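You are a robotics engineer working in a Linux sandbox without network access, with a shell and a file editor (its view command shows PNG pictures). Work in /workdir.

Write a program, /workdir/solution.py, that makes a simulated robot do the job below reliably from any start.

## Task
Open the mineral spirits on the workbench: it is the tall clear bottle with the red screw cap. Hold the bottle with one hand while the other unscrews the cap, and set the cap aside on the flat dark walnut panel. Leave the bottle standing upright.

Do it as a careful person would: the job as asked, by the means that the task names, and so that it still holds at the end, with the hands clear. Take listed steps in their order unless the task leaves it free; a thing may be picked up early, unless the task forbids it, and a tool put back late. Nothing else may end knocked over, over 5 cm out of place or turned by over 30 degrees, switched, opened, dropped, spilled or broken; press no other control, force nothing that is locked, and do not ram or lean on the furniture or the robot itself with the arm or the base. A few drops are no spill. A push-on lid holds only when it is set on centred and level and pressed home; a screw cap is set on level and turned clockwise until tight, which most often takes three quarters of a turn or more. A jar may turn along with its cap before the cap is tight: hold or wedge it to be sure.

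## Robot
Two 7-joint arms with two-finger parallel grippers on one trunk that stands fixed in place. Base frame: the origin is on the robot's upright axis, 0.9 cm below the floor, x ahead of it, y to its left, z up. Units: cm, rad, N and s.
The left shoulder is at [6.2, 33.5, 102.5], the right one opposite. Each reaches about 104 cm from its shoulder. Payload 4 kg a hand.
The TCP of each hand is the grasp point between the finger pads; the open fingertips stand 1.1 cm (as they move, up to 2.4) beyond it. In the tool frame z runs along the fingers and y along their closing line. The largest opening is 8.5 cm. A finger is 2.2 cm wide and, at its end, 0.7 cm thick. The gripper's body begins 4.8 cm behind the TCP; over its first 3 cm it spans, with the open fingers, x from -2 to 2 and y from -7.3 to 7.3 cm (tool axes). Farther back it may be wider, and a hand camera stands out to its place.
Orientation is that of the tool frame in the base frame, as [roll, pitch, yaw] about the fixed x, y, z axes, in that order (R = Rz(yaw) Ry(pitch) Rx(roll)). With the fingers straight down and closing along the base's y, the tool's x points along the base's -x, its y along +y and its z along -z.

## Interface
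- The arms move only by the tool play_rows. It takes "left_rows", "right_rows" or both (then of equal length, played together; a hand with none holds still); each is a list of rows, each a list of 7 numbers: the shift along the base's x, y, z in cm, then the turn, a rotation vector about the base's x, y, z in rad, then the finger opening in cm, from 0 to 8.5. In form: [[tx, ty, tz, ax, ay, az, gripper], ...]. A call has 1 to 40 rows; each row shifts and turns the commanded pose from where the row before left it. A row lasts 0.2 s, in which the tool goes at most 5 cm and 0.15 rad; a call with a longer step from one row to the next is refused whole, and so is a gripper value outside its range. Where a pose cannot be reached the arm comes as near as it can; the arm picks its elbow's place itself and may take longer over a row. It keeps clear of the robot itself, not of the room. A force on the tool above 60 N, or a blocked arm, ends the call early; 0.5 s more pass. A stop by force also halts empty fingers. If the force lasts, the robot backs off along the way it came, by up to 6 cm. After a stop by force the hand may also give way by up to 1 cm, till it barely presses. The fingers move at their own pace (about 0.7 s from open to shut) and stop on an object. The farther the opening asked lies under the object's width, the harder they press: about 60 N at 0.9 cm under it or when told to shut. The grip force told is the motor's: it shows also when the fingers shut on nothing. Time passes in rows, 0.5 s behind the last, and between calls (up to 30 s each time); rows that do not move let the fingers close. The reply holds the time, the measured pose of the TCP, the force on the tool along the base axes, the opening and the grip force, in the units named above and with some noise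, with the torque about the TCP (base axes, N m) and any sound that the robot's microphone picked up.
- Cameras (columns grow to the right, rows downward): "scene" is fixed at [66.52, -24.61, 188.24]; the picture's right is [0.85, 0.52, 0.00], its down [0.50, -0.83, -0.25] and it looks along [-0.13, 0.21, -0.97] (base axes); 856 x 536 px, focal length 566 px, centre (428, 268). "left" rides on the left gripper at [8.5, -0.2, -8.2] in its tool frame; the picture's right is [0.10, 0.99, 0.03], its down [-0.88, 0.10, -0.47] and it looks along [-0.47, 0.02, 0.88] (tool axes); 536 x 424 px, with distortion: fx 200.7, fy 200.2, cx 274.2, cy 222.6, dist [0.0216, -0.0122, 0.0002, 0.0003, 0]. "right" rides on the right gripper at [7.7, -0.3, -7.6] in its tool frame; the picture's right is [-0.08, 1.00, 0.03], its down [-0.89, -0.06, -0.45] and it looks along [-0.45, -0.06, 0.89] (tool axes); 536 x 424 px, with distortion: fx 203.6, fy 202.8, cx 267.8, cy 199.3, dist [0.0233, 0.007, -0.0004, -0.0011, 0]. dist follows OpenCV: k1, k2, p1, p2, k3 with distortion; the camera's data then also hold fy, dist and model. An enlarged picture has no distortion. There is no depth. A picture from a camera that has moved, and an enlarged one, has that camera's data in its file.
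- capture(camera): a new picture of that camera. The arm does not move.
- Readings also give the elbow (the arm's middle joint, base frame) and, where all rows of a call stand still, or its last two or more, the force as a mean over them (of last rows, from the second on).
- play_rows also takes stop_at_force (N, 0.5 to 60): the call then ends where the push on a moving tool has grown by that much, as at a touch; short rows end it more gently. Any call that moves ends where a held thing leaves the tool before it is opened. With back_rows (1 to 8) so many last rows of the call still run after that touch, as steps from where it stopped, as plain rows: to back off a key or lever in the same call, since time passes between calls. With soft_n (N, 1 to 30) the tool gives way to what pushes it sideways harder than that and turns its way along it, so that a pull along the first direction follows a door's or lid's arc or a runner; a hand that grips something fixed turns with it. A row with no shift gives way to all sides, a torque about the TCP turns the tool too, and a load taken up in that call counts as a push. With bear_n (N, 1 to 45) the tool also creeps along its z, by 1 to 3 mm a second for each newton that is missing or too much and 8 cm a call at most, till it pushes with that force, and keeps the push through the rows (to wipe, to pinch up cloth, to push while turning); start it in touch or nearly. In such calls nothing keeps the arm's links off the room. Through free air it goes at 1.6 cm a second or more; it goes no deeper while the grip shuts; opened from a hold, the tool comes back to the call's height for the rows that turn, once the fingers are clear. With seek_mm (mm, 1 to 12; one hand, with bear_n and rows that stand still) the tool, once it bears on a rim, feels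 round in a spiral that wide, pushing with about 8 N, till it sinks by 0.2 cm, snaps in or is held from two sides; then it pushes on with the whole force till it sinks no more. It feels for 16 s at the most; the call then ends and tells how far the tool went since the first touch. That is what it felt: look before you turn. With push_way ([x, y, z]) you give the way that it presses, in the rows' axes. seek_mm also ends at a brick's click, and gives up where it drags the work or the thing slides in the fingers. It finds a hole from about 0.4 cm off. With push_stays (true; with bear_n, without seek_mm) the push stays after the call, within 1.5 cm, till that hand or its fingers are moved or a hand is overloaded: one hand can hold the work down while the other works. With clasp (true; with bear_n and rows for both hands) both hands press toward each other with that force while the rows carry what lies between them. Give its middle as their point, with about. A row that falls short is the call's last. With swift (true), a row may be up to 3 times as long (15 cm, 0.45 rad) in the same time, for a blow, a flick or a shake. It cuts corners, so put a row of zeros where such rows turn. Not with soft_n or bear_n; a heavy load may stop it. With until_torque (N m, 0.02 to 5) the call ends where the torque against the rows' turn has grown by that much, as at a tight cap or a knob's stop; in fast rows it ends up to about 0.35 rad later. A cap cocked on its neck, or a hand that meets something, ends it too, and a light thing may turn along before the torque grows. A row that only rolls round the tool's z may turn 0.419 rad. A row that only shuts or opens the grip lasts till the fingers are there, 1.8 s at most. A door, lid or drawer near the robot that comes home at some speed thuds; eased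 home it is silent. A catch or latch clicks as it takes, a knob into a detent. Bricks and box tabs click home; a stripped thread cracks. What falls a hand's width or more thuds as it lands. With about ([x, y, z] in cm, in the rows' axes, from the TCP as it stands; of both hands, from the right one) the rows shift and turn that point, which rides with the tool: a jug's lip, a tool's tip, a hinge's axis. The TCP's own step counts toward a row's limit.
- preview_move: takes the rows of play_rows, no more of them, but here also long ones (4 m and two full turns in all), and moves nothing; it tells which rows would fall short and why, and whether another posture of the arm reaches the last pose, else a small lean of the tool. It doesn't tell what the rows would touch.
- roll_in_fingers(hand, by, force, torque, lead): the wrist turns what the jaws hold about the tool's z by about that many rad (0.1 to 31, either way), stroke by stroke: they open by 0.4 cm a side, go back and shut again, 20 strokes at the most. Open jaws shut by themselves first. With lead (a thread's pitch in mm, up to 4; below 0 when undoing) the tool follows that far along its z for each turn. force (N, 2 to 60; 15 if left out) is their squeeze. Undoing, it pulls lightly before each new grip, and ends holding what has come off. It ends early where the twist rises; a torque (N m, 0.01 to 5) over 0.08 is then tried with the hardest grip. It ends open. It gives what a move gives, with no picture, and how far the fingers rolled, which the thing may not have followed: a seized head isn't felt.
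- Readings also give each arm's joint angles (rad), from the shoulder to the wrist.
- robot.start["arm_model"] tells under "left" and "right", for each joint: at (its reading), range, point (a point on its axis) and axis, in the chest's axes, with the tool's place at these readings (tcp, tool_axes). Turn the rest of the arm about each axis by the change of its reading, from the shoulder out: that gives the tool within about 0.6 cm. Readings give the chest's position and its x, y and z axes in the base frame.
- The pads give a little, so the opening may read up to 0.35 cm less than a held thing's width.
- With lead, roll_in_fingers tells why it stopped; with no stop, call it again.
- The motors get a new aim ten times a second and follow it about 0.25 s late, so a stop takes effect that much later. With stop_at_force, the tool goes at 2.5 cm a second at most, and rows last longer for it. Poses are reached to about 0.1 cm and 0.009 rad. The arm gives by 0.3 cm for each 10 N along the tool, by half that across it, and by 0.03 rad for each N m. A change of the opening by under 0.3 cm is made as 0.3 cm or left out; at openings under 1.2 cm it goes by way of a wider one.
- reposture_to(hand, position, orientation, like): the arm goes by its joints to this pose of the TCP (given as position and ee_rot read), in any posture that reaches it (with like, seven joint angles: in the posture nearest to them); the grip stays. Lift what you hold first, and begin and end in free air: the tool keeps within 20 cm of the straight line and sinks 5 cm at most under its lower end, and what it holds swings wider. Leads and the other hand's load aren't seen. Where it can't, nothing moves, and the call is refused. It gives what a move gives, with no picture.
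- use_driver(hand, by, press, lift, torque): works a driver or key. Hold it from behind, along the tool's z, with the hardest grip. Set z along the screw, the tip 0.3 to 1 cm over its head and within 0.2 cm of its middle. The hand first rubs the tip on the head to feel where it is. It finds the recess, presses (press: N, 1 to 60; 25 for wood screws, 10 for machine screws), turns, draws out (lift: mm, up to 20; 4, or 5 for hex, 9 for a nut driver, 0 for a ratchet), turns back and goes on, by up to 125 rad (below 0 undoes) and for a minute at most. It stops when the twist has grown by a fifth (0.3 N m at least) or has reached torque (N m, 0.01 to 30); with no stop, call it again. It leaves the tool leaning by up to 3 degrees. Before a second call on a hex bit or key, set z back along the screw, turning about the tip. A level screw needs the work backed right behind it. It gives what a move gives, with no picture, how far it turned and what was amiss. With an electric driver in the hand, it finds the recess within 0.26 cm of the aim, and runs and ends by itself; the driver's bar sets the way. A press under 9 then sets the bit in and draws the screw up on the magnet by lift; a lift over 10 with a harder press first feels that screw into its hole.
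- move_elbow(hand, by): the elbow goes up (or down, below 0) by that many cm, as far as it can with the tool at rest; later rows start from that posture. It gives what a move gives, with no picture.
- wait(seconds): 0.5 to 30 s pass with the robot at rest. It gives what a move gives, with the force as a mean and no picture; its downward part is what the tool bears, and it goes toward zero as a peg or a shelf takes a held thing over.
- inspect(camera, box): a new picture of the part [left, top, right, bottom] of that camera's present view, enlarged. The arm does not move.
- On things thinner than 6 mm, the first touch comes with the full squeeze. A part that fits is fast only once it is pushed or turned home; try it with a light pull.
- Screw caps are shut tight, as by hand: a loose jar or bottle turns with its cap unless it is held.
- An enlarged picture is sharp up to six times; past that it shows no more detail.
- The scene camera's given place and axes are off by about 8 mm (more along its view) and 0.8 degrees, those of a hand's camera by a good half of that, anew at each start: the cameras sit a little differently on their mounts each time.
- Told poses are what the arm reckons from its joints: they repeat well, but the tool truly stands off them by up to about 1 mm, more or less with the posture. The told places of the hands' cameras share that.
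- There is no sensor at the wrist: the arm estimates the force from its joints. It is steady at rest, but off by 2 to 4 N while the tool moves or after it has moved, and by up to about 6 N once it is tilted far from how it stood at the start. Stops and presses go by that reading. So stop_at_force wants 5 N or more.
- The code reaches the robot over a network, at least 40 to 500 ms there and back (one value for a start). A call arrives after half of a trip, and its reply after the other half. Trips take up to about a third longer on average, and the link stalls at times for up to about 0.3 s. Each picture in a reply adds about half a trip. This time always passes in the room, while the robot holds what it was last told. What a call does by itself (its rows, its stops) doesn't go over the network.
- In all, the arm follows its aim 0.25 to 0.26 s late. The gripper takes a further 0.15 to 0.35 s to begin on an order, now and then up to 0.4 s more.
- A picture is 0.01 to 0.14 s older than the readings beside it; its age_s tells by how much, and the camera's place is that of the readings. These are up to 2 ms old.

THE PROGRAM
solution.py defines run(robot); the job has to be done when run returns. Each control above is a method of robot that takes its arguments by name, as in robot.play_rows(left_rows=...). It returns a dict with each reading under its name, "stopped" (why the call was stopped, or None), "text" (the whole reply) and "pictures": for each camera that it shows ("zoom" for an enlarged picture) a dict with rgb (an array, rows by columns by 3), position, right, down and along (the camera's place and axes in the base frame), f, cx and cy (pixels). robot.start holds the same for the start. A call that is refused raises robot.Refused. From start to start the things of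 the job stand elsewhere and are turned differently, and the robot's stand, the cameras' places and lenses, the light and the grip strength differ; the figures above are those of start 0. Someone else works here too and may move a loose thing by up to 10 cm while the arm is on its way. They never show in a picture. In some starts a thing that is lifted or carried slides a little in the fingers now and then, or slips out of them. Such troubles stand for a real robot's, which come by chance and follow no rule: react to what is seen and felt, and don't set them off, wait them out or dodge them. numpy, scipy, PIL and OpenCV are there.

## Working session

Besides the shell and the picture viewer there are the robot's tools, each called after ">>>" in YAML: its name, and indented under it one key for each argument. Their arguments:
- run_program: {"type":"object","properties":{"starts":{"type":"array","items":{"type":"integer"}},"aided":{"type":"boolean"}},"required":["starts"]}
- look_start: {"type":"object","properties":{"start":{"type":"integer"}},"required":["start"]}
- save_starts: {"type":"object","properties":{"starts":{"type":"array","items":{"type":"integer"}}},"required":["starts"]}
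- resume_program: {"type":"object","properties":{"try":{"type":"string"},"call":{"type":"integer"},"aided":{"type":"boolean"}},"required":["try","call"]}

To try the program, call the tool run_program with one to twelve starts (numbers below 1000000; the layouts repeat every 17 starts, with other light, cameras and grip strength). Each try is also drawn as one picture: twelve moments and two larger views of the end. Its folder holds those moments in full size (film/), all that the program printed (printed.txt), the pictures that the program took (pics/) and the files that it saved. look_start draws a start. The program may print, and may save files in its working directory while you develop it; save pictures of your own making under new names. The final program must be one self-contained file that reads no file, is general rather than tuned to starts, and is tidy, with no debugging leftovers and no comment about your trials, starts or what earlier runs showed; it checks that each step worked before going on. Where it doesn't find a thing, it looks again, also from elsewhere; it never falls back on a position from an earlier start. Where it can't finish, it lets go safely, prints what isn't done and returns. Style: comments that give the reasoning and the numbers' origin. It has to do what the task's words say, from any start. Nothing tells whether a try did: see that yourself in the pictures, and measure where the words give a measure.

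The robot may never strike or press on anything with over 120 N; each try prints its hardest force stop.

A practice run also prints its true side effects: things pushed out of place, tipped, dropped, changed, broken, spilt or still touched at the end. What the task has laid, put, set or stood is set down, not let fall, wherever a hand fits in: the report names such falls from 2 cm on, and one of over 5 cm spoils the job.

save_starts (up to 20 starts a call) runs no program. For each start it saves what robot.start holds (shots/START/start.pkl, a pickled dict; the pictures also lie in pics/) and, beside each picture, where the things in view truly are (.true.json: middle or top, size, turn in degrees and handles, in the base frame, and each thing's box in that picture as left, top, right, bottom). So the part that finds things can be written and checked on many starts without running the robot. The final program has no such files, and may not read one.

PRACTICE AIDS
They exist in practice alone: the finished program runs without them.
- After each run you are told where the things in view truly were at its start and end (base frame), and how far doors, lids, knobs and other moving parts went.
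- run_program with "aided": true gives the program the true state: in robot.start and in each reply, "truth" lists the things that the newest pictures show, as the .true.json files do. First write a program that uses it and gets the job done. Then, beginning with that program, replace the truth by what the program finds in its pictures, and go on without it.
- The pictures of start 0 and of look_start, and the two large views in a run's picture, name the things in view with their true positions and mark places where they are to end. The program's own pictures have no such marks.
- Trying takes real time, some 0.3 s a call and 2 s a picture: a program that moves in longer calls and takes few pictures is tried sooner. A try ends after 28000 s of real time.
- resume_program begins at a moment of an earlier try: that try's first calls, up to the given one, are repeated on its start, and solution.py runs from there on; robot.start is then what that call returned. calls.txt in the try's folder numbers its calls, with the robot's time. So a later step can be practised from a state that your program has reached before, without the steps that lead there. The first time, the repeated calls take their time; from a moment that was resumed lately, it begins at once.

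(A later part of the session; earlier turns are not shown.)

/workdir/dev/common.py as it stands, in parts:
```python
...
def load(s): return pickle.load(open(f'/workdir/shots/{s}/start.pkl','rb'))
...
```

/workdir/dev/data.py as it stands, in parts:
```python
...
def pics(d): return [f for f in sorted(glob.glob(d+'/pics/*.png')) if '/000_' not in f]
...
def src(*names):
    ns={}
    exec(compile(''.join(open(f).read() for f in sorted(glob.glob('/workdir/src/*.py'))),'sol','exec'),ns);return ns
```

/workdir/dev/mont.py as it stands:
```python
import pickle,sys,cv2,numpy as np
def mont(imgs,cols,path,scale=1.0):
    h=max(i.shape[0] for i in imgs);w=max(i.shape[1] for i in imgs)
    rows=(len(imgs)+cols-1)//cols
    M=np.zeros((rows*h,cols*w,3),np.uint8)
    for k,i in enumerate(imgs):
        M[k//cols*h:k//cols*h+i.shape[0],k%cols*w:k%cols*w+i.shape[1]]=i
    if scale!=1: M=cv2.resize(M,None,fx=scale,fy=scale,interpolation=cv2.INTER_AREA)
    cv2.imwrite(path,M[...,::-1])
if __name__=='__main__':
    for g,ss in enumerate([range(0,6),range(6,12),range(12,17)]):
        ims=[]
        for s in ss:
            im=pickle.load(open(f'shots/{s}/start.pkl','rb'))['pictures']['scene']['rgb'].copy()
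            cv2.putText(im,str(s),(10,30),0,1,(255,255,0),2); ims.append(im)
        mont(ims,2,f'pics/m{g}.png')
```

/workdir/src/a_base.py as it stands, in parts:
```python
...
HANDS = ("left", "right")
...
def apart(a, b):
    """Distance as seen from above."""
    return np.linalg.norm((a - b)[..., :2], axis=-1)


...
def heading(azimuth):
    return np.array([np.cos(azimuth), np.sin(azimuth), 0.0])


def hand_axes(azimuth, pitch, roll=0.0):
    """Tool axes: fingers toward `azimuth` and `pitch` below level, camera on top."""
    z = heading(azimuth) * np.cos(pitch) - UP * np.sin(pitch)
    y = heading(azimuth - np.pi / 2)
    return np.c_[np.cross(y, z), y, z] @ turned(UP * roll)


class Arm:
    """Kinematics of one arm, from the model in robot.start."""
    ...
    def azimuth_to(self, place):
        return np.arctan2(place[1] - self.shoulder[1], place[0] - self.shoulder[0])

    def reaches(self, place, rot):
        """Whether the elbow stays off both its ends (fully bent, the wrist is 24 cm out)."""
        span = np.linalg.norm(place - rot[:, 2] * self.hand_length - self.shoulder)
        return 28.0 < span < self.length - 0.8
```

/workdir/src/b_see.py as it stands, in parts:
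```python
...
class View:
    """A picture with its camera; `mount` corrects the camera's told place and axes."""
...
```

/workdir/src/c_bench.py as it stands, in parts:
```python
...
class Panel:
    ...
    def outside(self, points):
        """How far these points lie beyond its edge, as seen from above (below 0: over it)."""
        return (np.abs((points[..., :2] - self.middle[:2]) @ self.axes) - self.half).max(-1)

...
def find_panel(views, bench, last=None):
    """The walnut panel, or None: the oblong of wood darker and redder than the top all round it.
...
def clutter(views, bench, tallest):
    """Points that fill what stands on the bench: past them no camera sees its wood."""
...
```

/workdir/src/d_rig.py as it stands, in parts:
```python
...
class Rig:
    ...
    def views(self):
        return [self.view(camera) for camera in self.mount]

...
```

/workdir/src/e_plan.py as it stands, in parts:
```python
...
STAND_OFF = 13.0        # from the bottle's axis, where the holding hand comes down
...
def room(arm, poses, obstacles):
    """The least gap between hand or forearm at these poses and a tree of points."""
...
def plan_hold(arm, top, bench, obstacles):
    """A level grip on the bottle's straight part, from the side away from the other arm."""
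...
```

```bash
cd /workdir && cat src/f_job.py
```

```text
# ------------------------------------------------------------------- the job

HOLDER, TURNER = "right", "left"
# Where a hand waits with its camera on the bench: ahead, outward, height, turn inward.
# The second one is well aside, out of the other arm's way.
LOOKOUTS = ((50.0, 24.0, 136.0, 0.35), (48.0, 42.0, 134.0, 0.35), (56.0, 17.0, 137.0, 0.0))
# Once its seal is broken the thin bottle dents at about 20 N, and the fingers can
# overshoot as they close. Half a step of them adds up to 5 N, so they stop at 3.5.
HOLD_FORCE = 3.5
FINGER_STEP = 0.32      # just over the least change that the gripper makes
ROUND_CAP = 5.8         # an opening that leaves 1 cm on each side of the cap
LEAD = 0.4 / (2 * np.pi)        # a bottle thread rises about 4 mm a turn
THREAD = 5.0            # rad: the three quarters of a turn that a cap takes, and a little for slip
# A freed cap that is turned while half lifted catches on the thread again. So the turning
# hand sinks by a little more than its own error, which keeps the cap on its seat with 2 N.
SINK = 0.15


class Job:
    """The steps of the job, and what has been found out about the bench."""

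    def __init__(self, rig):
        self.rig = rig
        self.top = None         # middle of the cap's top, as it sat on the bottle
        self.radius = CAP_RADIUS
        self.width = WIDE       # the opening of fingers shut on the cap
        self.bench = self.panel = self.others = None
        self.other_reds = []    # red things that are not the cap
        self.stand_off = None   # the holding hand's way out, while it is at the bottle

    def rise(self, hand, pose):
        """Takes the hand over this pose and all that stands on the bench, as near as the arm allows."""
        self.rig.follow(hand, self.rig.line(hand, *above(self.rig.arm[hand], *pose)))

    def park(self, hand, lookout=LOOKOUTS[0]):
        rig = self.rig
        if rig.aim[hand][0][2] < CLEAR:
            self.rise(hand, rig.aim[hand])
        goal = np.array(lookout[:3]) * [1, SIDE[hand], 1]
        if np.linalg.norm(rig.aim[hand][0] - goal) > 3.0:
            rig.travel(hand, goal, hand_axes(-lookout[3] * SIDE[hand], 0.7))

    def overview(self, lookout):
        for hand in HANDS:
            self.park(hand, lookout)
        return self.rig.views()

    def map_others(self, views, cap):
        """Notes what stands on the bench besides bottle, cap and panel."""
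        points = clutter(views, self.bench, self.top[2])
        self.others = cKDTree(points[(apart(points, self.top) > 7.0) & (apart(points, cap) > 4.0)
                                     & (self.panel.outside(points) > 2.0)])

    def survey(self, lookout):
        views = self.overview(lookout)
        reds = red_caps(views)
        # A bottle's height over a workbench, and where both hands reach.
        caps = [red for red in reds if 45 < red[0] < 110 and abs(red[1]) < 45 and 95 < red[2] < 130]
        if not caps:
            raise NotThere("no red cap is in sight")
        self.top = caps[0]
        self.other_reds = [red for red in reds if red is not self.top]
        self.bench = bench_height(views, self.top)
        self.panel = find_panel(views, self.bench)
        if not self.panel:
            raise NotThere("the walnut panel is not in sight")
        self.map_others(views, self.top)
        LOG("survey", self.top, self.bench, self.other_reds)

    def sight(self, top):
        view = self.rig.close_up(TURNER, top - 0.5 * UP)
        planes = outline_planes(view, top - UP * CAP_HEIGHT / 2)
        if planes is None:
            raise NotThere("the cap is not where it was")
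        return view, planes

    def look(self, hand, top, azimuth, pitch, roll=0.0, distance=10.0):
        for lower in np.arange(0.0, pitch, 0.05):       # a flatter hand reaches farther
            pose = look_pose(top, azimuth, pitch - lower, roll, distance)
            if self.rig.arm[hand].reaches(*pose):
                break
        self.rig.move(hand, *pose)

    def approach(self, hand, top, azimuth, pitch):
        """Comes near the cap, yet clear of it if it was moved meanwhile, and finds its top anew."""
        self.look(hand, top, azimuth, pitch, distance=16.0)
        for red in red_caps(self.rig.views()):
            if np.linalg.norm(red - top) < 3.5:
                return red
        raise NotThere("the cap is not where it was")

    def measure_cap(self):
        """Top and radius of the cap to about a millimetre, from close-ups by the turning hand.

        Rolling the hand shows how its camera really sits on the bracket, so that is fitted too.
        """
        azimuth = self.rig.arm[TURNER].azimuth_to(self.top)
        top, sights = self.approach(TURNER, self.top, azimuth, 0.6), []
        for turn, roll in ((-0.35, 0.9), (-0.35, -0.9), (0.35, -0.9), (0.35, 0.9), (0.0, 0.0)):
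            self.look(TURNER, top, azimuth + turn, 0.6, roll)
            sights.append(self.sight(top))
        self.top, radius, mount, error = fit_cap(sights, top, CAP_RADIUS,
                                                 [2, 2, 2, 0.5] + [0.45] * 3 + [0.008] * 3)
        LOG("fit", self.top, self.top - top, radius, error)
        if error > 0.15:
            raise NotThere("the close-ups of the cap do not agree")
        self.radius, self.rig.mount[TURNER] = radius, self.rig.mount[TURNER] + mount

    def check_cap(self, allowed):
        """The cap's place by one more close-up, which must lie within `allowed` of the last."""
        top, _, _, error = fit_cap([self.sight(self.top)], self.top, self.radius,
                                   [2, 2] + [1e-4] * 8)
        LOG("check", top - self.top, error)
        if error > 0.15 or apart(top, self.top) > allowed:
            raise NotThere("the bottle has moved")
        return top

    def squeeze_bottle(self, force):
        """Closes the holding hand step by step, till it presses with at least this force."""
        rig = self.rig
        while rig.squeeze(HOLDER) < force:
            opening = rig.asked[HOLDER]
            if opening < 5.0:
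                raise NotThere("the fingers did not meet the bottle")
            if rig.squeeze(HOLDER) > 0.5:       # in touch: half a step, by way of a wider opening
                rig.fingers(HOLDER, opening + FINGER_STEP)
                opening += FINGER_STEP / 2
            rig.fingers(HOLDER, opening - FINGER_STEP)
            rig.wait(1.0)       # the force takes a moment to settle

    def bottle_wall(self):
        """The label between the holding fingers, unrolled, without the bands that run all round."""
        place, rot = self.rig.pose(HOLDER)
        radius = self.rig.opening(HOLDER) / 2
        angle, height = np.meshgrid(np.arange(-3, 3, 0.1) / radius, np.arange(-3.5, 3, 0.1))
        wall = place + np.dstack([height, radius * np.sin(angle), -radius * np.cos(angle)]) @ rot.T
        view = self.rig.view(HOLDER)
        strip = view.sample(view.log_colour()[..., 0], wall)
        LOG("wall", IM=view.sample(view.rgb, wall))
        return strip - strip.mean(1, keepdims=True)

    def grip_bottle(self):
        """Comes down beside the bottle and in round it, while the other hand watches the cap."""
        rig = self.rig
        place, azimuth = plan_hold(rig.arm[HOLDER], self.top, self.bench, self.others)
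        rot = hand_axes(azimuth, 0.05)
        stand_off = place - STAND_OFF * heading(azimuth)
        rig.travel(HOLDER, np.r_[stand_off[:2], self.top[2] + 8.0], rot)
        for back in (STAND_OFF, 9.5, 6.5, 0.0):
            self.check_cap(0.3)
            self.stand_off = stand_off
            rig.move(HOLDER, place - back * heading(azimuth), rot, step=2.0 if back else 0.7)
        self.check_cap(0.5)
        self.squeeze_bottle(HOLD_FORCE)
        self.top = self.check_cap(0.8)
        LOG("held", azimuth)

    def hold_bottle(self):
        for lookout in LOOKOUTS * 2:
            try:
                self.survey(lookout)
                self.measure_cap()
                self.grip_bottle()
                return
            except NotThere as why:
                print(f"Looking again: {why}.")
                self.leave_bottle()
        raise Failed("the things were not found")

    def holds_cap(self, hand):
        return self.rig.squeeze(hand) > 3.0 and 1.5 < self.rig.opening(hand) < 2 * self.radius + 0.8

    def pinch_cap(self, hand):
        """Half the full force: enough once the cap is loose, and it doesn't shoot a sliding one away."""
        self.rig.fingers(hand, self.width - 0.4)

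    def lift_cap(self):
        """Lifts the cap off the neck. Where it stays, or the bottle comes too, goes back and returns False."""
        rig = self.rig
        seat, wall = rig.aim[TURNER][0], self.bottle_wall()
        resisted = rig.feel(TURNER, 4.0 * UP)
        if not resisted and self.holds_cap(TURNER) and alike(wall, self.bottle_wall(), 12):
            return True
        LOG("not off", rig.aim[TURNER][0] - seat)
        if self.holds_cap(TURNER):
            rig.move(TURNER, seat, step=0.25)
        return False

    def unscrew(self):
        """Stroke by stroke, anticlockwise from above, till the cap can be lifted off."""
        rig, undone, force = self.rig, 0.0, 0.6 * HOLD_FORCE
        holder = rig.aim[HOLDER][1][:, 2]
        pitch, first, last = plan_strokes(rig.arm[TURNER], self.top,
                                          np.arctan2(holder[1], holder[0]) - 0.6, self.others)
        LOG("plan", pitch, first, last)
        # A stroke goes in parts of 0.3 rad at most, so that a bottle that turns along is soon seen.
        pauses, part = np.linspace(first, last, int((last - first) / 0.31) + 2, retstep=True)
        rig.asked[TURNER] = ROUND_CAP
        rig.move(TURNER, *cap_grip(self.top + 4.0 * UP, first, pitch))
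        for _ in range(int(4 * THREAD / (last - first))):
            rig.move(TURNER, *cap_grip(self.top, first, pitch), step=1.0)
            LOG("miss", rig.pose(TURNER)[0] - rig.aim[TURNER][0])
            self.squeeze_bottle(force)
            if undone < 1.0:
                rig.fingers(TURNER, 2 * self.radius - 1.3)      # the full force, while it may be tight
                self.width = min(self.width, rig.opening(TURNER))
            else:
                self.pinch_cap(TURNER)
            if not self.holds_cap(TURNER):
                if undone > THREAD / 2:     # it slipped as it was lifted; the next step looks for it
                    return
                raise Failed("the fingers did not close on the cap")
            wall = self.bottle_wall()
            for azimuth in pauses[1:]:
                rig.move(TURNER, *cap_grip(self.top - SINK * UP, azimuth, pitch))
                stayed = alike(wall, self.bottle_wall(), 5)
                if stayed:
                    undone += part
                    self.top = self.top + (undone < THREAD) * LEAD * part * UP
                # Late on, it is rather a freed cap that takes the bottle along, by catching on its neck.
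                if undone > (THREAD if stayed else THREAD / 2) and self.lift_cap():
                    return
                if not stayed:
                    print("The bottle turned with its cap: holding it harder.")
                    force = min(rig.squeeze(HOLDER) + 3.0, 4 * HOLD_FORCE)
                    break
            rig.fingers(TURNER, ROUND_CAP)
        raise Failed("the cap does not come off")

    def leave_bottle(self):
        rig = self.rig
        if self.stand_off is not None:
            rig.fingers(HOLDER, WIDE)
            rig.move(HOLDER, self.stand_off, step=0.8)
            self.stand_off = None
            LOG("let go")
            self.park(HOLDER, LOOKOUTS[1])

    def set_down(self, hand, depth):
        """Lowers the cap till it rests, and lets it go. Returns whether it was held till then."""
        rig = self.rig
        hover = rig.aim[hand][0]
        rests, held = rig.touch_down(hand, -depth * UP), self.holds_cap(hand)
        if held and not rests:
            raise Failed("the cap found nothing to rest on")
        rig.fingers(hand, ROUND_CAP + 0.7)
        rig.move(hand, hover, step=1.5)
        return held

    def carry_cap(self, hand):
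        """Takes the cap to the panel and sets it down. Returns whether it stayed in the fingers."""
        rig, things = self.rig, (self.panel, bottle_shell(self.top, self.bench), self.others)
        way = plan_carry(rig.arm[hand], rig.aim[hand], *things)
        if not way:
            self.park(hand)
            way = plan_carry(rig.arm[hand], rig.aim[hand], *things)
        if not way:
            raise Failed("there is no free way to the panel")
        why = rig.follow(hand, way)
        LOG("carried", why)
        if not self.holds_cap(hand):
            return False
        if why and self.panel.outside(rig.aim[hand][0]) > -3.0:
            raise Failed(f"the cap did not get to the panel: {why}")
        return self.set_down(hand, 2 * HOVER)

    def find_loose_cap(self):
        for lookout in LOOKOUTS:
            views = self.overview(lookout)
            caps = [red for red in red_caps(views) if abs(red[2] - self.bench - 3.0) < 7.0
                    and all(apart(red, other) > 3.0 for other in self.other_reds)]
            LOG("loose", caps)
            if caps:
                self.panel = find_panel(views, self.bench, self.panel) or self.panel
                top = min(caps, key=lambda cap: self.panel.outside(cap) > 0)    # one on it goes first
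                self.map_others(views, top)
                return top
        raise Failed("the cap is not in sight on the bench")

    def pick_cap(self, top):
        """Takes up the cap where it fell. Returns the hand that did."""
        rig = self.rig
        hand, azimuth, pitch = plan_pick(rig.arm, top, self.panel,
                                         bottle_shell(self.top, self.bench), self.others)
        LOG("pick", hand, azimuth, pitch)
        self.park(HOLDER if hand == TURNER else TURNER, LOOKOUTS[1])
        rig.asked[hand] = ROUND_CAP
        self.rise(hand, look_pose(top, azimuth, pitch, distance=16.0))
        place, rot = cap_grip(self.approach(hand, top, azimuth, pitch), azimuth, pitch)
        LOG("near", place)
        # The place is least sure along the camera's line of sight: the bench itself ends that line.
        sight = 4.0 * hand_axes(azimuth, pitch + 0.3)[:, 2]
        rig.move(hand, place - sight, rot)
        if rig.touch_down(hand, 2 * sight):
            rig.move(hand, rig.aim[hand][0] + 0.7 * UP)     # the fingers lengthen as they close
        for under in (0.4, 1.1, 1.8):       # a cap on its side can be narrower
            rig.fingers(hand, self.width - under)
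            if self.holds_cap(hand):
                break
        rig.follow(hand, rig.line(hand, place + (HOVER + 2.0) * UP, step=1.0))
        return hand

    def put_cap_aside(self):
        hand = TURNER
        self.panel = find_panel(self.rig.views(), self.bench, self.panel) or self.panel
        for _ in range(6):
            laid = self.holds_cap(hand) and self.carry_cap(hand)
            self.park(hand)
            top = self.find_loose_cap()
            LOG("edge", self.panel.outside(top))
            if laid and self.panel.outside(top) < -self.radius:
                return
            print("The cap is not set down on the panel yet: taking it up again.")
            with contextlib.suppress(NotThere):
                hand = self.pick_cap(top)
        raise Failed("the cap does not stay in the fingers")

    def let_go(self):
        """Ends safely: sets a held cap down where it is, frees the bottle and clears the bench."""
        troubles = contextlib.suppress(Failed, self.rig.robot.Refused)
        for hand in HANDS:
            with troubles:
                if self.holds_cap(hand):
                    self.set_down(hand, 35.0)
        with troubles:
            self.leave_bottle()
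            for hand in HANDS:
                self.park(hand)


def run(robot):
    job = Job(Rig(robot))
    steps = [("hold the bottle", job.hold_bottle), ("unscrew the cap", job.unscrew),
             ("let go of the bottle", job.leave_bottle), ("set the cap on the panel", job.put_cap_aside)]
    for index, (_, step) in enumerate(steps):
        try:
            step()
        except (Failed, robot.Refused) as why:
            print(f"Stopped, as {why}. Not done:", ", ".join(name for name, _ in steps[index:]))
            job.let_go()
            return
    print("Done: the bottle is open and its cap lies on the walnut panel.")
```

```bash
cd /workdir && ls runs | tail -20; ls runs/045_start11; cat dev/log.py dev/build.sh dev/lg.sh dev/sum.sh; cut -c1-260 runs/045_start11/log.txt | head -80
```

```text
042_start12
042_start13
042_start14
042_start4
042_start6
042_start7
042_start8
042_start9
043_start9
044_start9
045_start1
045_start11
045_start12
045_start13
045_start14
045_start15
045_start16
045_start3
045_start5
045_start9
calls.txt
film
film.png
log.txt
pics
printed.txt
solution.py


# ---- development logging
_S={}
def _fmt(a):
    if isinstance(a,(float,np.floating)): return f"{a:.2f}"
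    if isinstance(a,(list,tuple,np.ndarray)): return "["+" ".join(_fmt(x) for x in a)+"]"
    return str(a)
def LOG(*a,**k):
    if a[0]=='wall': cv2.imwrite(f"wall{_S['n']:03d}.png",k['IM'][::-1,:,::-1]);return
    _S['f'].write("## "+" ".join(_fmt(x) for x in a)+"\n");_S['f'].flush()
class _Proxy:
    def __init__(s,r): s._r=r;s.start=r.start;s.Refused=r.Refused
    def __getattr__(s,n):
        fn=getattr(s._r,n)
        def call(**k):
            f=_S['f'];h='left' if 'left_rows' in k else 'right' if 'right_rows' in k else k.get('hand')
            _S['n']+=1
            try: r=fn(**k)
            except s._r.Refused as e:
                f.write(f"{_S['n']} {n} {h} REFUSED {e}\n");f.flush();raise
            t=f"{_S['n']} {r.get('clock',0):.1f} {n[:4]} {h or k.get('camera')}"
            if h:
                t+=f" n{len(k.get(h+'_rows',[]))} p{_fmt(r[h+'_position'])} q{np.round(r[h+'_joint angles'],1).tolist()}".replace(',','')
                for g in HANDS: t+=f" |{g[0]} F{np.round(r[g+'_ft_force']).astype(int).tolist()} Tz{r[g+'_torque'][2]:.2f} o{r[g+'_opening']:.2f}/{r[g+'_finger_force']:.0f}".replace(',','')
            for x in r.get('truth',[]):
                if x['name'] in('lid','mineral spirits'): t+=f" {x['name'][:3]}{x['centre']} y{x['yaw']:.0f} t{x['tilt']}".replace(',','')
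            if r.get('stopped'): t+=" STOP "+str(r['stopped'])
            for l in r['text'].split('\n'):
                if any(w in l for w in('heard','reach','short','near','clear')): t+=" TXT "+l[:200]
            f.write(t+"\n");f.flush();return r
        return call
_run=run
def run(robot):
    _S['f']=open('log.txt','w');_S['n']=0
    _run(_Proxy(robot))
#!/bin/bash
cd /workdir; cat src/*.py dev/log.py $@ > solution.py; python3 -c "import ast;ast.parse(open('solution.py').read())"
#!/bin/bash
# lg.sh RUNDIR FROM TO
awk -v a=$2 -v b=$3 '$1+0==a{p=1} $1+0>b{p=0} p' /workdir/runs/$1/log.txt | grep -v " capt \| insp " | sed -E 's/ q\[[^]]*\]//; s/ Tz-?[0-9.]+//g; s/play //; s/stopped in //' | cut -c1-${4:-200}
#!/bin/bash
for d in $(ls -d /workdir/runs/$1_* | sort -t t -k3 -n); do echo -n "$(basename $d): "; grep -h '##\|REFUSED\|STOP\|TXT' $d/log.txt | grep -v '^[13] [0-9.]* play\|## check \[-\?0.0[0-4] -\?0.0[0-4]\|stroke None\|## miss\|## alike 0.9\|## alike 1\|## held\|## let go\|## left it\|## open\|lift None\|carried None\|as much as was asked' | sed -E 's/ n[0-9]+ p\[.*(STOP|TXT)/ \1/; s/## //' | cut -c1-${2:-130} | tr '\n' ';'; cat $d/printed.txt | tail -2; echo; done
1 1.0 play left n2 p[34.62 14.73 127.74] q[0.5 0.1 -0.1 0.9 0.0 2.1 2.6] |l F[0 -1 -1] Tz-0.07 o8.53/0 |r F[0 0 0] Tz0.00 o8.53/0 min[96.0 -1.4 102.0] y144 t0 TXT left hand out of reach, approached as far as the arm can: row 2 (row 2: joint 6 at its end (1 is 
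2 8.3 repo left n0 p[49.98 24.01 135.99] q[0.1 -0.2 0.0 1.4 -0.2 1.1 0.3] |l F[0 -3 1] Tz0.19 o8.53/0 |r F[-1 0 -1] Tz0.00 o8.53/0 min[96.0 -1.4 102.0] y144 t0
3 9.3 play right n2 p[35.15 -13.24 127.59] q[0.6 0.2 -0.0 0.9 0.0 2.1 2.5] |l F[0 -3 1] Tz0.20 o8.53/0 |r F[-1 0 -1] Tz-0.02 o8.53/0 min[96.0 -1.4 102.0] y144 t0 TXT right hand out of reach, approached as far as the arm can: row 2 (row 2: joint 6 at its end (1
4 16.5 repo right n0 p[49.98 -24.04 136.03] q[0.1 -0.2 0.1 1.4 -0.2 1.1 0.3] |l F[0 0 1] Tz-0.06 o8.53/0 |r F[-2 0 -1] Tz-0.17 o8.53/0 min[96.0 -1.4 102.0] y144 t0
5 0.0 capt left min[96.0 -1.4 102.0] y144 t0
6 0.0 capt right min[96.0 -1.4 102.0] y144 t0
7 0.0 capt scene min[96.0 -1.4 102.0] y144 t0
## panel 0.68 [75.50 -6.00 92.05] [15.00 8.10]
## survey [95.30 -1.04 115.05] 91.05 []
8 21.6 play left n14 p[83.03 3.65 124.07] q[0.3 0.7 -0.1 0.7 0.0 0.8 -0.0] |l F[1 -2 -1] Tz0.03 o8.53/0 |r F[-3 0 0] Tz-0.11 o8.53/0 min[96.0 -1.4 102.0] y144 t0 lid[96.0 -1.4 113.7] y-147 t0
9 0.0 capt left min[96.0 -1.4 102.0] y144 t0 lid[96.0 -1.4 113.7] y-147 t0
10 0.0 capt right min[96.0 -1.4 102.0] y144 t0 lid[96.0 -1.4 113.7] y-147 t0
11 0.0 capt scene min[96.0 -1.4 102.0] y144 t0 lid[96.0 -1.4 113.7] y-147 t0
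12 24.9 play left n11 p[89.11 4.47 120.56] q[0.1 1.0 -0.5 0.3 0.0 1.0 1.4] |l F[1 -2 1] Tz-0.08 o8.53/0 |r F[-3 0 0] Tz-0.19 o8.53/0 min[96.0 -1.4 102.0] y144 t0 lid[96.0 -1.4 113.7] y-147 t0
13 0.0 insp left min[96.0 -1.4 102.0] y144 t0 lid[96.0 -1.4 113.7] y-147 t0
14 29.3 play left n17 p[89.12 4.53 120.54] q[0.1 1.0 -0.4 0.3 -0.2 1.0 -0.3] |l F[-1 -2 -1] Tz0.00 o8.53/0 |r F[-3 1 1] Tz-0.22 o8.53/0 min[96.0 -1.4 102.0] y144 t0 lid[96.0 -1.4 113.7] y-147 t0
15 0.0 insp left min[96.0 -1.4 102.0] y144 t0 lid[96.0 -1.4 113.7] y-147 t0
16 31.7 play left n7 p[87.04 -1.05 120.43] q[0.6 0.9 0.3 0.3 0.2 1.0 -1.5] |l F[-1 -3 1] Tz0.28 o8.53/0 |r F[-3 0 0] Tz-0.18 o8.53/0 min[96.0 -1.4 102.0] y144 t0 lid[96.0 -1.4 113.7] y-147 t0
17 0.0 insp left min[96.0 -1.4 102.0] y144 t0 lid[96.0 -1.4 113.7] y-147 t0
18 35.9 play left n17 p[87.02 -0.97 120.43] q[0.6 1.0 0.2 0.3 0.4 1.0 0.3] |l F[1 -3 1] Tz0.34 o8.53/0 |r F[-4 0 0] Tz-0.16 o8.53/0 min[96.0 -1.4 102.0] y144 t0 lid[96.0 -1.4 113.7] y-147 t0
19 0.0 insp left min[96.0 -1.4 102.0] y144 t0 lid[96.0 -1.4 113.7] y-147 t0
20 38.4 play left n7 p[87.85 1.83 120.95] q[0.3 0.9 -0.1 0.4 0.1 0.9 -0.0] |l F[1 -1 0] Tz-0.12 o8.53/0 |r F[-2 0 0] Tz-0.11 o8.53/0 min[96.0 -1.4 102.0] y144 t0 lid[96.0 -1.4 113.7] y-147 t0
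21 0.0 insp left min[96.0 -1.4 102.0] y144 t0 lid[96.0 -1.4 113.7] y-147 t0
## fit [95.92 -1.42 114.71] [0.52 -0.29 -0.46] 1.65 0.02
22 reposture_to right REFUSED it found no way there; nothing moved
23 reposture_to right REFUSED it found no way there; nothing moved
24 reposture_to right REFUSED it found no way there; nothing moved
25 43.4 play right n15 p[80.63 0.11 122.33] q[0.6 0.6 0.0 1.4 2.1 0.6 -2.2] |l F[2 0 4] Tz-0.10 o8.53/0 |r F[-4 -2 1] Tz0.00 o8.55/0 min[96.0 -1.4 102.0] y144 t0 lid[96.0 -1.4 113.7] y-147 t0 STOP stopped in row 15 (right hand): the force on the tool passed it
26 45.8 play left n5 p[80.96 8.23 128.67] q[0.3 0.7 -0.1 0.5 0.0 1.1 0.0] |l F[0 -3 0] Tz0.30 o8.53/0 |r F[-3 0 0] Tz-0.19 o8.11/0 min[96.0 -1.4 102.0] y144 t0 lid[96.0 -1.4 113.7] y-147 t0
27 48.8 repo left n0 p[50.04 23.99 135.94] q[0.0 -0.2 -0.0 1.4 -0.3 1.1 0.3] |l F[2 -1 0] Tz-0.04 o8.53/0 |r F[-4 0 0] Tz-0.16 o8.11/0 min[96.0 -1.4 102.0] y144 t0 lid[96.0 -1.4 113.7] y-147 t0
28 50.2 play right n3 p[80.58 0.09 128.68] q[0.6 0.6 0.0 1.2 1.8 0.6 -1.9] |l F[2 -1 0] Tz-0.06 o8.53/0 |r F[-3 0 -1] Tz-0.16 o8.53/0 min[96.0 -1.4 102.0] y144 t0 lid[96.0 -1.4 113.7] y-147 t0
29 57.4 repo right n0 p[50.03 -23.97 136.00] q[0.1 -0.2 0.0 1.4 -0.2 1.1 0.3] |l F[1 -3 -1] Tz0.11 o8.53/0 |r F[-2 0 -1] Tz-0.08 o8.53/0 min[96.0 -1.4 102.0] y144 t0
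```

View /workdir/runs/045_start11/film.png

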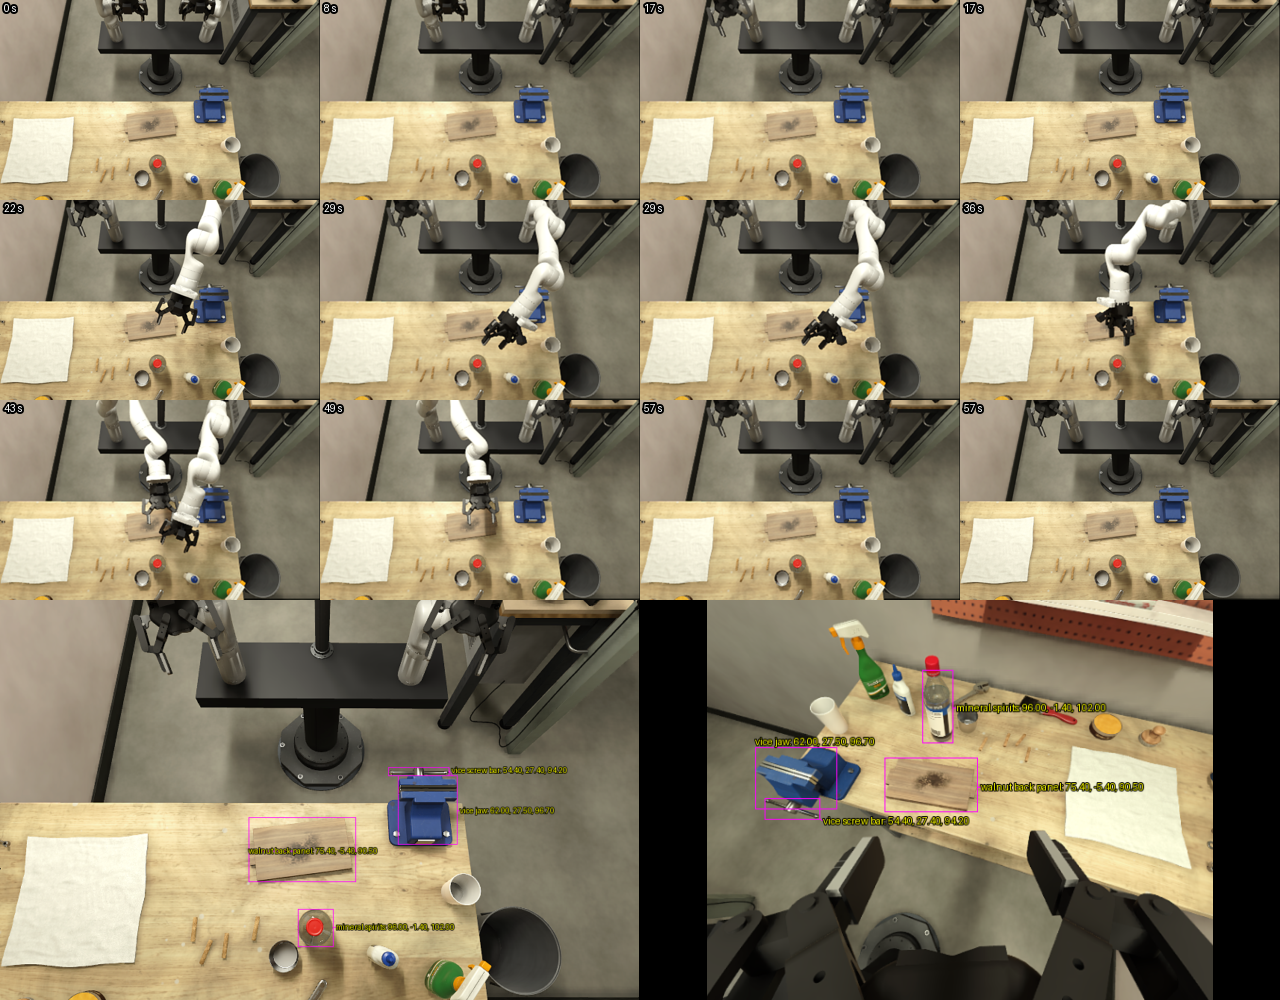

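```bash
cd /workdir && cat src/b_see.py src/c_bench.py; ls dev shots; cat dev/t_stress.py
```

```text
# -------------------------------------------------------------------- seeing

class View:
    """A picture with its camera; `mount` corrects the camera's told place and axes."""

    def __init__(self, picture, mount=np.zeros(6)):
        self.picture = picture
        self.rgb = np.asarray(picture["rgb"])
        told = np.array([picture["right"], picture["down"], picture["along"]]).T
        self.position = np.array(picture["position"]) + told @ mount[:3]
        self.axes = told @ turned(mount[3:])
        self.focal = np.array([picture["f"], picture.get("fy", picture["f"])])
        self.centre = np.array([picture["cx"], picture["cy"]])
        self.dist = np.array(picture.get("dist", np.zeros(5)))
        self.size = np.array(self.rgb.shape[1::-1])

    def distorted(self, flat):
        k1, k2, p1, p2, k3 = self.dist
        x, y = flat[..., 0], flat[..., 1]
        r2 = np.minimum(x * x + y * y, 4.0)     # the lens model ends at the picture's corners
        gain = 1 + r2 * (k1 + r2 * (k2 + r2 * k3))
        return np.stack([x * gain + 2 * p1 * x * y + p2 * (r2 + 2 * x * x),
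                         y * gain + 2 * p2 * x * y + p1 * (r2 + 2 * y * y)], -1)

    def project(self, points):
        local = (points - self.position) @ self.axes
        flat = np.clip(local[..., :2] / np.maximum(local[..., 2:], 1e-3), -5, 5)
        return self.distorted(flat) * self.focal + self.centre

    def rays(self, pixels):
        seen = (np.asarray(pixels, float) - self.centre) / self.focal
        flat = seen
        for _ in range(5):
            flat = flat + seen - self.distorted(flat)
        return unit(np.concatenate([flat, np.ones_like(flat[..., :1])], -1) @ self.axes.T)

    def shows(self, points):
        pixels = self.project(points)
        return ((pixels > 1) & (pixels < self.size - 1)).all(-1)

    def sample(self, image, points):
        """Values of `image` at a grid of points in the room."""
        pixels = (self.project(points) - 0.5).astype(np.float32)    # pixel k spans k to k + 1
        return cv2.remap(image, pixels, None, cv2.INTER_LINEAR, borderMode=cv2.BORDER_REPLICATE)

    def redness(self):
        """About 0.8 on the cap, under 0.35 on wood, under 0.55 on the pegboard."""
        red, green, blue = cv2.split(cv2.GaussianBlur(self.rgb.astype(np.float32), (0, 0), 0.7))
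        orange = np.maximum(green - blue, 0) / 2
        return (red - np.maximum(green, blue) - orange) / (red + 15)

    def log_colour(self):
        """Brightness and two colour ratios, as logarithms: light and colour cast only add."""
        red, green, blue = cv2.split(np.log(self.rgb.astype(np.float32) + 8))
        return cv2.GaussianBlur(cv2.merge([green, red - green, green - blue]), (0, 0), 1.0)


def red_spots(view):
    """Compact red patches, each as (ray through its middle, angular radius, roundness)."""
    spots = []
    outlines, _ = cv2.findContours((view.redness() > 0.45).astype(np.uint8),
                                   cv2.RETR_EXTERNAL, cv2.CHAIN_APPROX_NONE)
    for outline in outlines:
        hull = cv2.convexHull(outline)      # the hull closes the gaps that highlights leave
        if len(hull) < 5 or cv2.contourArea(hull) < 10:
            continue
        rays = view.rays(hull[:, 0] + 0.5)
        # Seen straight on, so that the wide lens does not stretch it.
        along = unit(rays.mean(0))
        across = unit(np.cross(along, view.axes[:, 1]))
        frame = np.c_[across, np.cross(along, across)]
        flat = (1000 * rays @ frame / (rays @ along)[:, None]).astype(np.float32)
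        m = cv2.moments(flat)
        if m["m00"] < 1:
            continue
        short, long = np.linalg.eigvalsh([[m["mu20"], m["mu11"]], [m["mu11"], m["mu02"]]])
        middle = along + frame @ [m["m10"], m["m01"]] / m["m00"] / 1000
        radius = np.sqrt(m["m00"] / np.pi) / 1000 + 1.3 / view.focal[0]     # blur eats a pixel or so
        if short > 0.3 * long:
            spots.append((unit(middle), radius, np.sqrt(short / long)))
    return spots


def slack(distance):
    """How far a ray may pass its target: the cameras are off by up to 8 mm and 0.8 degrees."""
    return 0.3 + 0.015 * distance


def crossing(sights):
    """The point nearest to the rays of these (view, spot) pairs; near views count more."""
    terms = [(np.eye(3) - np.outer(ray, ray)) / slack(CAP_RADIUS / angle) ** 2
             for _, (ray, angle, _) in sights]
    return np.linalg.lstsq(sum(terms), sum(term @ view.position for term, (view, _) in zip(terms, sights)),
                           rcond=None)[0]


def red_caps(views):
    """Tops of the round red things of a cap's size that two views or more agree on, best first."""
    sights = [(view, spot) for view in views for spot in red_spots(view)]
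    found = []
    for one, other in itertools.combinations(sights, 2):
        if one[0] is other[0]:
            continue
        point, agreeing = crossing([one, other]), {}
        for index, (view, (ray, angle, roundness)) in enumerate(sights):
            offset = point - view.position
            miss = np.linalg.norm(np.cross(offset, ray)) / slack(np.linalg.norm(offset))
            # With the band under it, a cap's outline is 2.6 to 5.6 cm across.
            if miss < 2.5 and 1.3 < angle * (offset @ ray) < 2.8:
                agreeing[view] = max(agreeing.get(view, (0, 0)), (roundness - 0.1 * miss, index))
        if len(agreeing) > 1:
            scores, members = zip(*agreeing.values())
            found.append((sum(scores), members))
    caps, used = [], set()
    for _, members in sorted(found, reverse=True):
        if used.isdisjoint(members):
            used.update(members)
            caps.append(crossing([sights[index] for index in members]) + UP * CAP_HEIGHT / 2)
    return caps


def outline_planes(view, middle):
    """Outward normals of the planes through the camera that touch the red patch at `middle`.

    They come from the local slope of the outline, so a red thing behind the cap
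    spoils only its own stretch of it.
    """
    redness = cv2.GaussianBlur(view.redness(), (0, 0), 1.2)
    pixel = view.project(middle)
    reach = 2.0 * view.focal[0] / ((middle - view.position) @ view.axes[:, 2])
    rows, columns = np.indices(redness.shape)
    core = (np.hypot(columns - pixel[0], rows - pixel[1]) < reach) & (redness > 0.45)
    if core.sum() < 0.5 * reach ** 2:
        return None
    patches, _ = ndimage.label(redness > 0.66 * np.median(redness[core]))
    patch = patches == np.bincount(patches[core & (patches > 0)]).argmax()
    outline = max(cv2.findContours(patch.astype(np.uint8), cv2.RETR_EXTERNAL,
                                   cv2.CHAIN_APPROX_NONE)[0], key=len)[:, 0].astype(float)
    outline = ndimage.gaussian_filter1d(outline, len(outline) / 120, axis=0, mode="wrap") + 0.5
    rays = view.rays(outline[np.linspace(0, len(outline), 90, endpoint=False).astype(int)])
    normals = unit(np.cross(rays, np.roll(rays, 1, axis=0)))
    return -normals * np.sign(normals @ rays.mean(0))[:, None]


def touch_error(normals, origin, top, radius):
    """How far an upright cap pokes through each of these planes (cm)."""
    rounding = 0.1 * radius     # of its upper edge
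    return (normals @ (top - origin) + (radius - rounding) * np.hypot(*normals[:, :2].T)
            + rounding * (1 - normals[:, 2]))


def fit_cap(sights, top, radius, free):
    """Fits the cap's top and radius, and a further camera correction, to (view, planes) pairs.

    `free` tells how far top (3), radius and correction (6) may stray from what is given.
    Only the sides and the top count: below the cap a red band blurs its end.
    Returns them with the worst view's median error.
    """
    sights = [(view, planes[planes[:, 2] > -0.03]) for view, planes in sights]
    given, free = np.r_[top, radius, np.zeros(6)], np.asarray(free)

    def errors(scaled):
        x = given + scaled * free
        return [touch_error(planes @ (view.axes @ turned(x[7:]) @ view.axes.T).T,
                            view.position + view.axes @ x[4:7], x[:3], x[3])
                for view, planes in sights]

    scaled = np.zeros(10)
    for tolerance in (1.0, 0.3, 0.1, 0.05):     # stray stretches of outline fade out step by step
        weights = [1 / np.sqrt(len(e) * (1 + (e / tolerance) ** 4)) for e in errors(scaled)]
        # A view as a whole is good to about 0.3 mm, as the told poses are.
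        scaled = least_squares(lambda s: np.r_[np.concatenate(
            [e * w for e, w in zip(errors(s), weights)]) / 0.03, s], scaled).x
    x = given + scaled * free
    return x[:3], x[3], x[4:], max(np.median(np.abs(e)) for e in errors(scaled))


def alike(before, after, play):
    """Whether two strips of the bottle's wall, in 1 mm pixels, show the same print within `play` mm."""
    match = cv2.matchTemplate(after, before[play:-play, play:-play], cv2.TM_CCOEFF_NORMED).max()
    LOG("alike", match)
    return match > 0.7

def plan_grid(height, cell=CELL):
    """Points of a level plane over all that the arms reach ahead of the robot."""
    xs, ys = np.meshgrid(np.arange(40, 130, cell), np.arange(-60, 60, cell), indexing="ij")
    return np.dstack([xs, ys, np.full(xs.shape, height)])


def bench_height(views, top):
    """The level, a bottle's height under its top, at which the views' textures agree best."""
    images = [view.log_colour() * np.float32([1, 3, 2]) for view in views]

    def agreement(height):
        grid, plans = plan_grid(height, 1.0), []
        for view, image in zip(views, images):
            plan = view.sample(image, grid)
            plan = cv2.GaussianBlur(plan, (0, 0), 0.8) - cv2.GaussianBlur(plan, (0, 0), 2.5)
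            contrast = np.sqrt(cv2.GaussianBlur((plan * plan).sum(-1), (0, 0), 3.0) + 0.001)
            plans.append(plan * (view.shows(grid) / contrast)[..., None])
        return sum((a * b).sum() for a, b in itertools.combinations(plans, 2))

    return max(top[2] - np.arange(17.0, 34.0, 0.5), key=agreement)


def wood_plan(view, height):
    """Plan of the bench: its colours less those of the bare top there, and where it is wood."""
    grid = plan_grid(height)
    plan, shown = view.sample(view.log_colour(), grid), view.shows(grid)
    # The top is the one large bright yellowish surface; floor and walls are grey.
    warmth = plan @ [0.3, 1.0, 1.0]
    plan = off = plan - np.median(plan[shown & (warmth > np.percentile(warmth[shown], 65))], axis=0)
    x, y = (grid[..., 0] - 80) / 40, grid[..., 1] / 40
    terms = np.dstack([np.ones_like(x), x, y, x * x, x * y, y * y])
    grain = np.array([0.12, 0.03, 0.05])
    for spread in (2.0, 1.5, 1.0):      # the light changes smoothly over it, and not by much
        bare = shown & (np.abs(off) < spread * grain).all(-1)
        light = terms @ np.linalg.lstsq(terms[bare], plan[bare], rcond=None)[0]
        off = plan - np.clip(light, -grain * [3, 1, 1], grain)
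    wood = shown & ((off > [-0.7, -0.06, -0.13]) & (off < [0.25, 0.25, 0.2])).all(-1)
    return off, wood


class Panel:
    """An oblong on the bench: its middle, the way it lies, and its half length and width."""

    def __init__(self, middle, angle, length):
        self.middle, self.axes = middle, turned(UP * angle)[:2, :2]
        self.half = np.array([1.0, 0.54]) * length      # such a board is about half as wide as long

    def outside(self, points):
        """How far these points lie beyond its edge, as seen from above (below 0: over it)."""
        return (np.abs((points[..., :2] - self.middle[:2]) @ self.axes) - self.half).max(-1)

    def point(self, share):
        """The point at this share of the way from its middle to one end."""
        return self.middle + np.r_[self.axes[:, 0], 0.0] * self.half[0] * share


def find_panel(views, bench, last=None):
    """The walnut panel, or None: the oblong of wood darker and redder than the top all round it.

    Without the `last` sight of it, two views must agree. Near that sight one is
    enough, so an arm may then block the others.
    """
    grid = plan_grid(bench + 1.0)
    walnut, woods, shown = 0.0, 0, 0
    for view in views:
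        off, wood = wood_plan(view, bench + 1.0)
        walnut = walnut + wood * np.clip(np.minimum(-off[..., 0] / 0.08, off[..., 1] / 0.04), 0, 1)
        woods, shown = woods + wood, shown + view.shows(grid)
    walnut = (walnut / (np.maximum(woods, 1) if last else np.maximum(shown, 2))).astype(np.float32)
    possible = apart(grid, last.middle) < 12.0 if last else True    # things move by 10 cm at most
    window = np.dstack(np.mgrid[-50:51, -50:51]) * CELL
    best, panel = 0.35, None
    for angle, length in itertools.product(np.arange(0, np.pi, np.pi / 36),
                                           [last.half[0]] if last else range(11, 17)):
        outside = Panel(np.zeros(3), angle, length).outside(window)
        inner, rim = outside < 0, (outside > 0) & (outside < 3.5)
        score = possible * cv2.filter2D(walnut, -1, inner / inner.sum() - rim / rim.sum(),
                                        borderType=cv2.BORDER_CONSTANT)
        if score.max() > best:
            best = score.max()
            panel = Panel(grid[np.unravel_index(score.argmax(), score.shape)], angle, length)
    LOG("panel", best, panel and panel.middle, panel and panel.half, IM=walnut)
    return panel


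def clutter(views, bench, tallest):
    """Points that fill what stands on the bench: past them no camera sees its wood."""
    grid = plan_grid(bench)
    woods = [ndimage.binary_opening(wood & (off[..., 2] > -0.08), iterations=2)
             for off, wood in (wood_plan(view, bench) for view in views)]
    patches, _ = ndimage.label(sum(woods) > 1)
    top = np.argwhere(patches == np.bincount(patches[patches > 0], minlength=2).argmax())
    hull = cv2.convexHull(top[:, ::-1].astype(np.int32))
    inside = cv2.fillConvexPoly(np.zeros(patches.shape, np.uint8), hull, 1)
    standing = grid[ndimage.binary_erosion(inside, iterations=6)]       # the edges are unsure
    points = []
    for height in np.arange(bench + 2.0, tallest, 1.5):
        standing[:, 2] = height
        for view, wood in zip(views, woods):
            rays = standing - view.position
            cells = (view.position + rays * (bench - view.position[2]) / rays[:, 2:] - grid[0, 0]) / CELL
            standing = standing[ndimage.map_coordinates(wood, cells[:, :2].T, order=0) == 0]
        points.append(standing.copy())
    return np.vstack(points)

dev:
build.sh
common.py
data.py
ed.py
ends.py
kin.py
lg.sh
log.py
mont.py
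p_catch.py
p_drop.py
p_flat.py
p_head.py
p_rel.py
p_sq.py
p_stroke.py
p_turn.py
p_var.py
probe_base.py
rec.sh
rel.py
show.py
sq.py
sum.sh
t_bench.py
t_cap.py
t_col.py
t_lay.py
t_loose.py
t_mv.py
t_pan2.py
t_panel.py
t_red.py
t_stress.py

shots:
0
1
10
11
12
13
14
15
16
17
18
19
2
20
21
22
23
24
25
26
27
28
29
3
30
31
32
33
35
36
4
5
53
6
7
8
9
from data import *;import pickle,time,builtins
builtins.LOG=lambda *a,**k:0
globals().update(src())
S=pickle.load(open(f'/workdir/shots/0/start.pkl','rb'));A={h:Arm(S,h) for h in HANDS}
rng=np.random.default_rng(0);none=cKDTree([[0,0,0]]);n=0;bad=0
while n<150:
    bench=rng.uniform(80,95);top=np.array([rng.uniform(61,97),rng.uniform(-12,17),bench+rng.uniform(22.5,26)])
    P=Panel(np.array([rng.uniform(70,82),rng.uniform(-33,-5),bench+1]),rng.uniform(0,np.pi),14)
    if P.outside(top)<9 or apart(top,P.middle)<19: continue
    n+=1;t=time.time()
    try:
        place,az=plan_hold(A['right'],top,bench,none);pitch,a,b=plan_strokes(A['left'],top,az-.6,none)
        goals=[(P.point(u,v)+(3+HOVER)*UP,5*abs(u)+10*abs(v)) for u in (0,-.3,.3,-.6,.6) for v in (0,)]
        w=plan_carry(A['left'],cap_grip(top+4.3*UP,b,pitch),goals,bottle_shell(top,bench),none)
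    except Failed as e: bad+=1;print(top,P.middle,e,round(time.time()-t,1))
print(bad,n)
```

```bash
cd /workdir && grep -H "## held\|## plan" runs/*_start11/log.txt runs/*_start28/log.txt runs/*_start113/log.txt | tail -30; grep -h "## held" runs/04*/log.txt | sort | uniq -c
```

```text
runs/019_start113/log.txt:## plan 0.75 0.15 [-0.81 0.09]
runs/019_start113/log.txt:## held
runs/033_start113/log.txt:## held 0.75
runs/033_start113/log.txt:## plan 0.25 -0.76 0.04
runs/036_start113/log.txt:## held 0.75
runs/036_start113/log.txt:## plan 0.25 -0.71 -0.01
runs/037_start113/log.txt:## held 0.75
runs/038_start113/log.txt:## held 0.75
runs/038_start113/log.txt:## plan 0.25 -0.71 -0.01
runs/040_start113/log.txt:## held 0.75
runs/040_start113/log.txt:## plan 0.25 -0.71 -0.01
      1 ## held 0.50
      1 ## held 0.55
      1 ## held 0.75
      5 ## held 0.80
      7 ## held 0.85
      5 ## held 0.90
      6 ## held 1.00
      1 ## held 1.15
      2 ## held 1.40
      1 ## held 1.45grep: runs/*_start28/log.txt: No such file or directory
```

```bash
cd /workdir && cat dev/data.py dev/ed.py; ls runs/045_start11/pics; cat > dev/t_hold.py <<'EOF'
from data import *;import pickle,time,builtins,sys,glob,json
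from PIL import Image
builtins.LOG=lambda *a,**k:0
globals().update(src())
def pic(p):
    d=json.load(open(p[:-4]+'.json'));d['rgb']=np.array(Image.open(p).convert('RGB'));return d
for run in sys.argv[1:]:
    n=int(run.split('start')[1]);S=pickle.load(open(f'/workdir/shots/{n%17}/start.pkl','rb'));A={h:Arm(S,h) for h in HANDS}
    fs=sorted(glob.glob(f'{run}/pics/*.png'))[3:6];print(fs)
EOF
cd dev; python3 t_hold.py ../runs/045_start11; cat ../runs/045_start11/pics/005*.json | head -c 600
```

```text
import glob,json,cv2,numpy as np,os,re,sys
np.set_printoptions(precision=2,suppress=True,linewidth=200)
sys.path.insert(0,'/workdir/dev')
from mont import mont
def pic(f):
    c=json.load(open(f[:-3]+'json'));c['rgb']=cv2.imread(f)[...,::-1].copy();return c
def pics(d): return [f for f in sorted(glob.glob(d+'/pics/*.png')) if '/000_' not in f]
SURV=sorted(glob.glob('/workdir/runs/01[56]_*'),key=lambda d:int(d.split('start')[1]))
def tr(d): return json.load(open(d+'/truth.json'))
def src(*names):
    ns={}
    exec(compile(''.join(open(f).read() for f in sorted(glob.glob('/workdir/src/*.py'))),'sol','exec'),ns);return ns
def edit(p,*pairs):
    p='/workdir/src/'+p;s=open(p).read()
    for a,b in pairs:
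        assert s.count(a)==1,(p,a,s.count(a))
        s=s.replace(a,b)
    open(p,'w').write(s)
def between(p,a,b,new):
    p='/workdir/src/'+p;s=open(p).read();i=s.index(a);j=s.index(b,i) if b else len(s);open(p,'w').write(s[:i]+new+s[j:])
000_left.json
000_left.png
000_right.json
000_right.png
000_scene.json
000_scene.png
007_left.json
007_left.png
008_right.json
008_right.png
009_scene.json
009_scene.png
011_left.json
011_left.png
012_right.json
012_right.png
013_scene.json
013_scene.png
015_zoom.json
015_zoom.png
018_zoom.json
018_zoom.png
020_zoom.json
020_zoom.png
023_zoom.json
023_zoom.png
025_zoom.json
025_zoom.png
['../runs/045_start11/pics/007_left.png', '../runs/045_start11/pics/008_right.png', '../runs/045_start11/pics/009_scene.png']cat: '../runs/045_start11/pics/005*.json': No such file or directory
```

```bash
cd /workdir/dev && cat > t_hold.py <<'EOF'
from data import *;import pickle,time,builtins
builtins.LOG=lambda *a,**k:0
globals().update(src())
S=pickle.load(open(f'/workdir/shots/0/start.pkl','rb'));A={h:Arm(S,h) for h in HANDS}
for run in sys.argv[1:]:
    fs=pics(run)[:3];views=[View(pic(f)) for f in fs]
    L=open(run+'/log.txt').read()
    top=np.array(re.search(r'## fit \[([^\]]*)\]',L)[1].split(),float);bench=float(re.search(r'## survey \[[^\]]*\] (\S+)',L)[1])
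    panel=find_panel(views,bench);p=clutter(views,bench,top[2]);p=p[(apart(p,top)>7)&(panel.outside(p)>2)];T=cKDTree(p)
    arm=A['right'];place=np.r_[top[:2], bench + 0.45 * (top[2] - bench)]
    out=[]
    for az in np.arange(0,1.55,.1):
        rot=hand_axes(az,.05);way=[(place - back * heading(az), rot) for back in np.linspace(0, STAND_OFF, 5)]
        ok=arm.reaches(*way[0]) and arm.reaches(np.r_[way[-1][0][:2], arm.shoulder[2]], rot)
        out.append(f"{room(arm,way,T):4.1f}" if ok else "   -")
    print(os.path.basename(run),top,f"L{A['left'].azimuth_to(top):.2f} R{arm.azimuth_to(top):.2f}",' '.join(out),f"{plan_hold(arm,top,bench,T)[1]:.2f}")
    if len(sys.argv)==2:
        im=np.zeros((180,240),np.uint8)
        for q in p: i,j=int((q[0]-40)*2),int((q[1]+60)*2);im[i,j]=max(im[i,j],(q[2]-bench)*10)
        im=cv2.resize(cv2.applyColorMap(im,cv2.COLORMAP_JET),None,fx=3,fy=3,interpolation=0)
        cv2.circle(im,(int((top[1]+60)*6),int((top[0]-40)*6)),22,(255,255,255))
        a=np.hstack([v.rgb[...,::-1] for v in views[:2]]);b=np.zeros((540,a.shape[1],3),np.uint8);b[:,:720]=im
        cv2.imwrite('/workdir/pics/v.png',np.vstack([a,b]))
EOF
python3 t_hold.py ../runs/045_start11
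```

```text
045_start11 [ 95.92  -1.42 114.71] L-0.37 R0.34  3.4  3.0  2.7  2.4  1.7 -3.0 -4.4 -4.0 -4.1 -4.0    -    -    -    -    -    - 0.00
```

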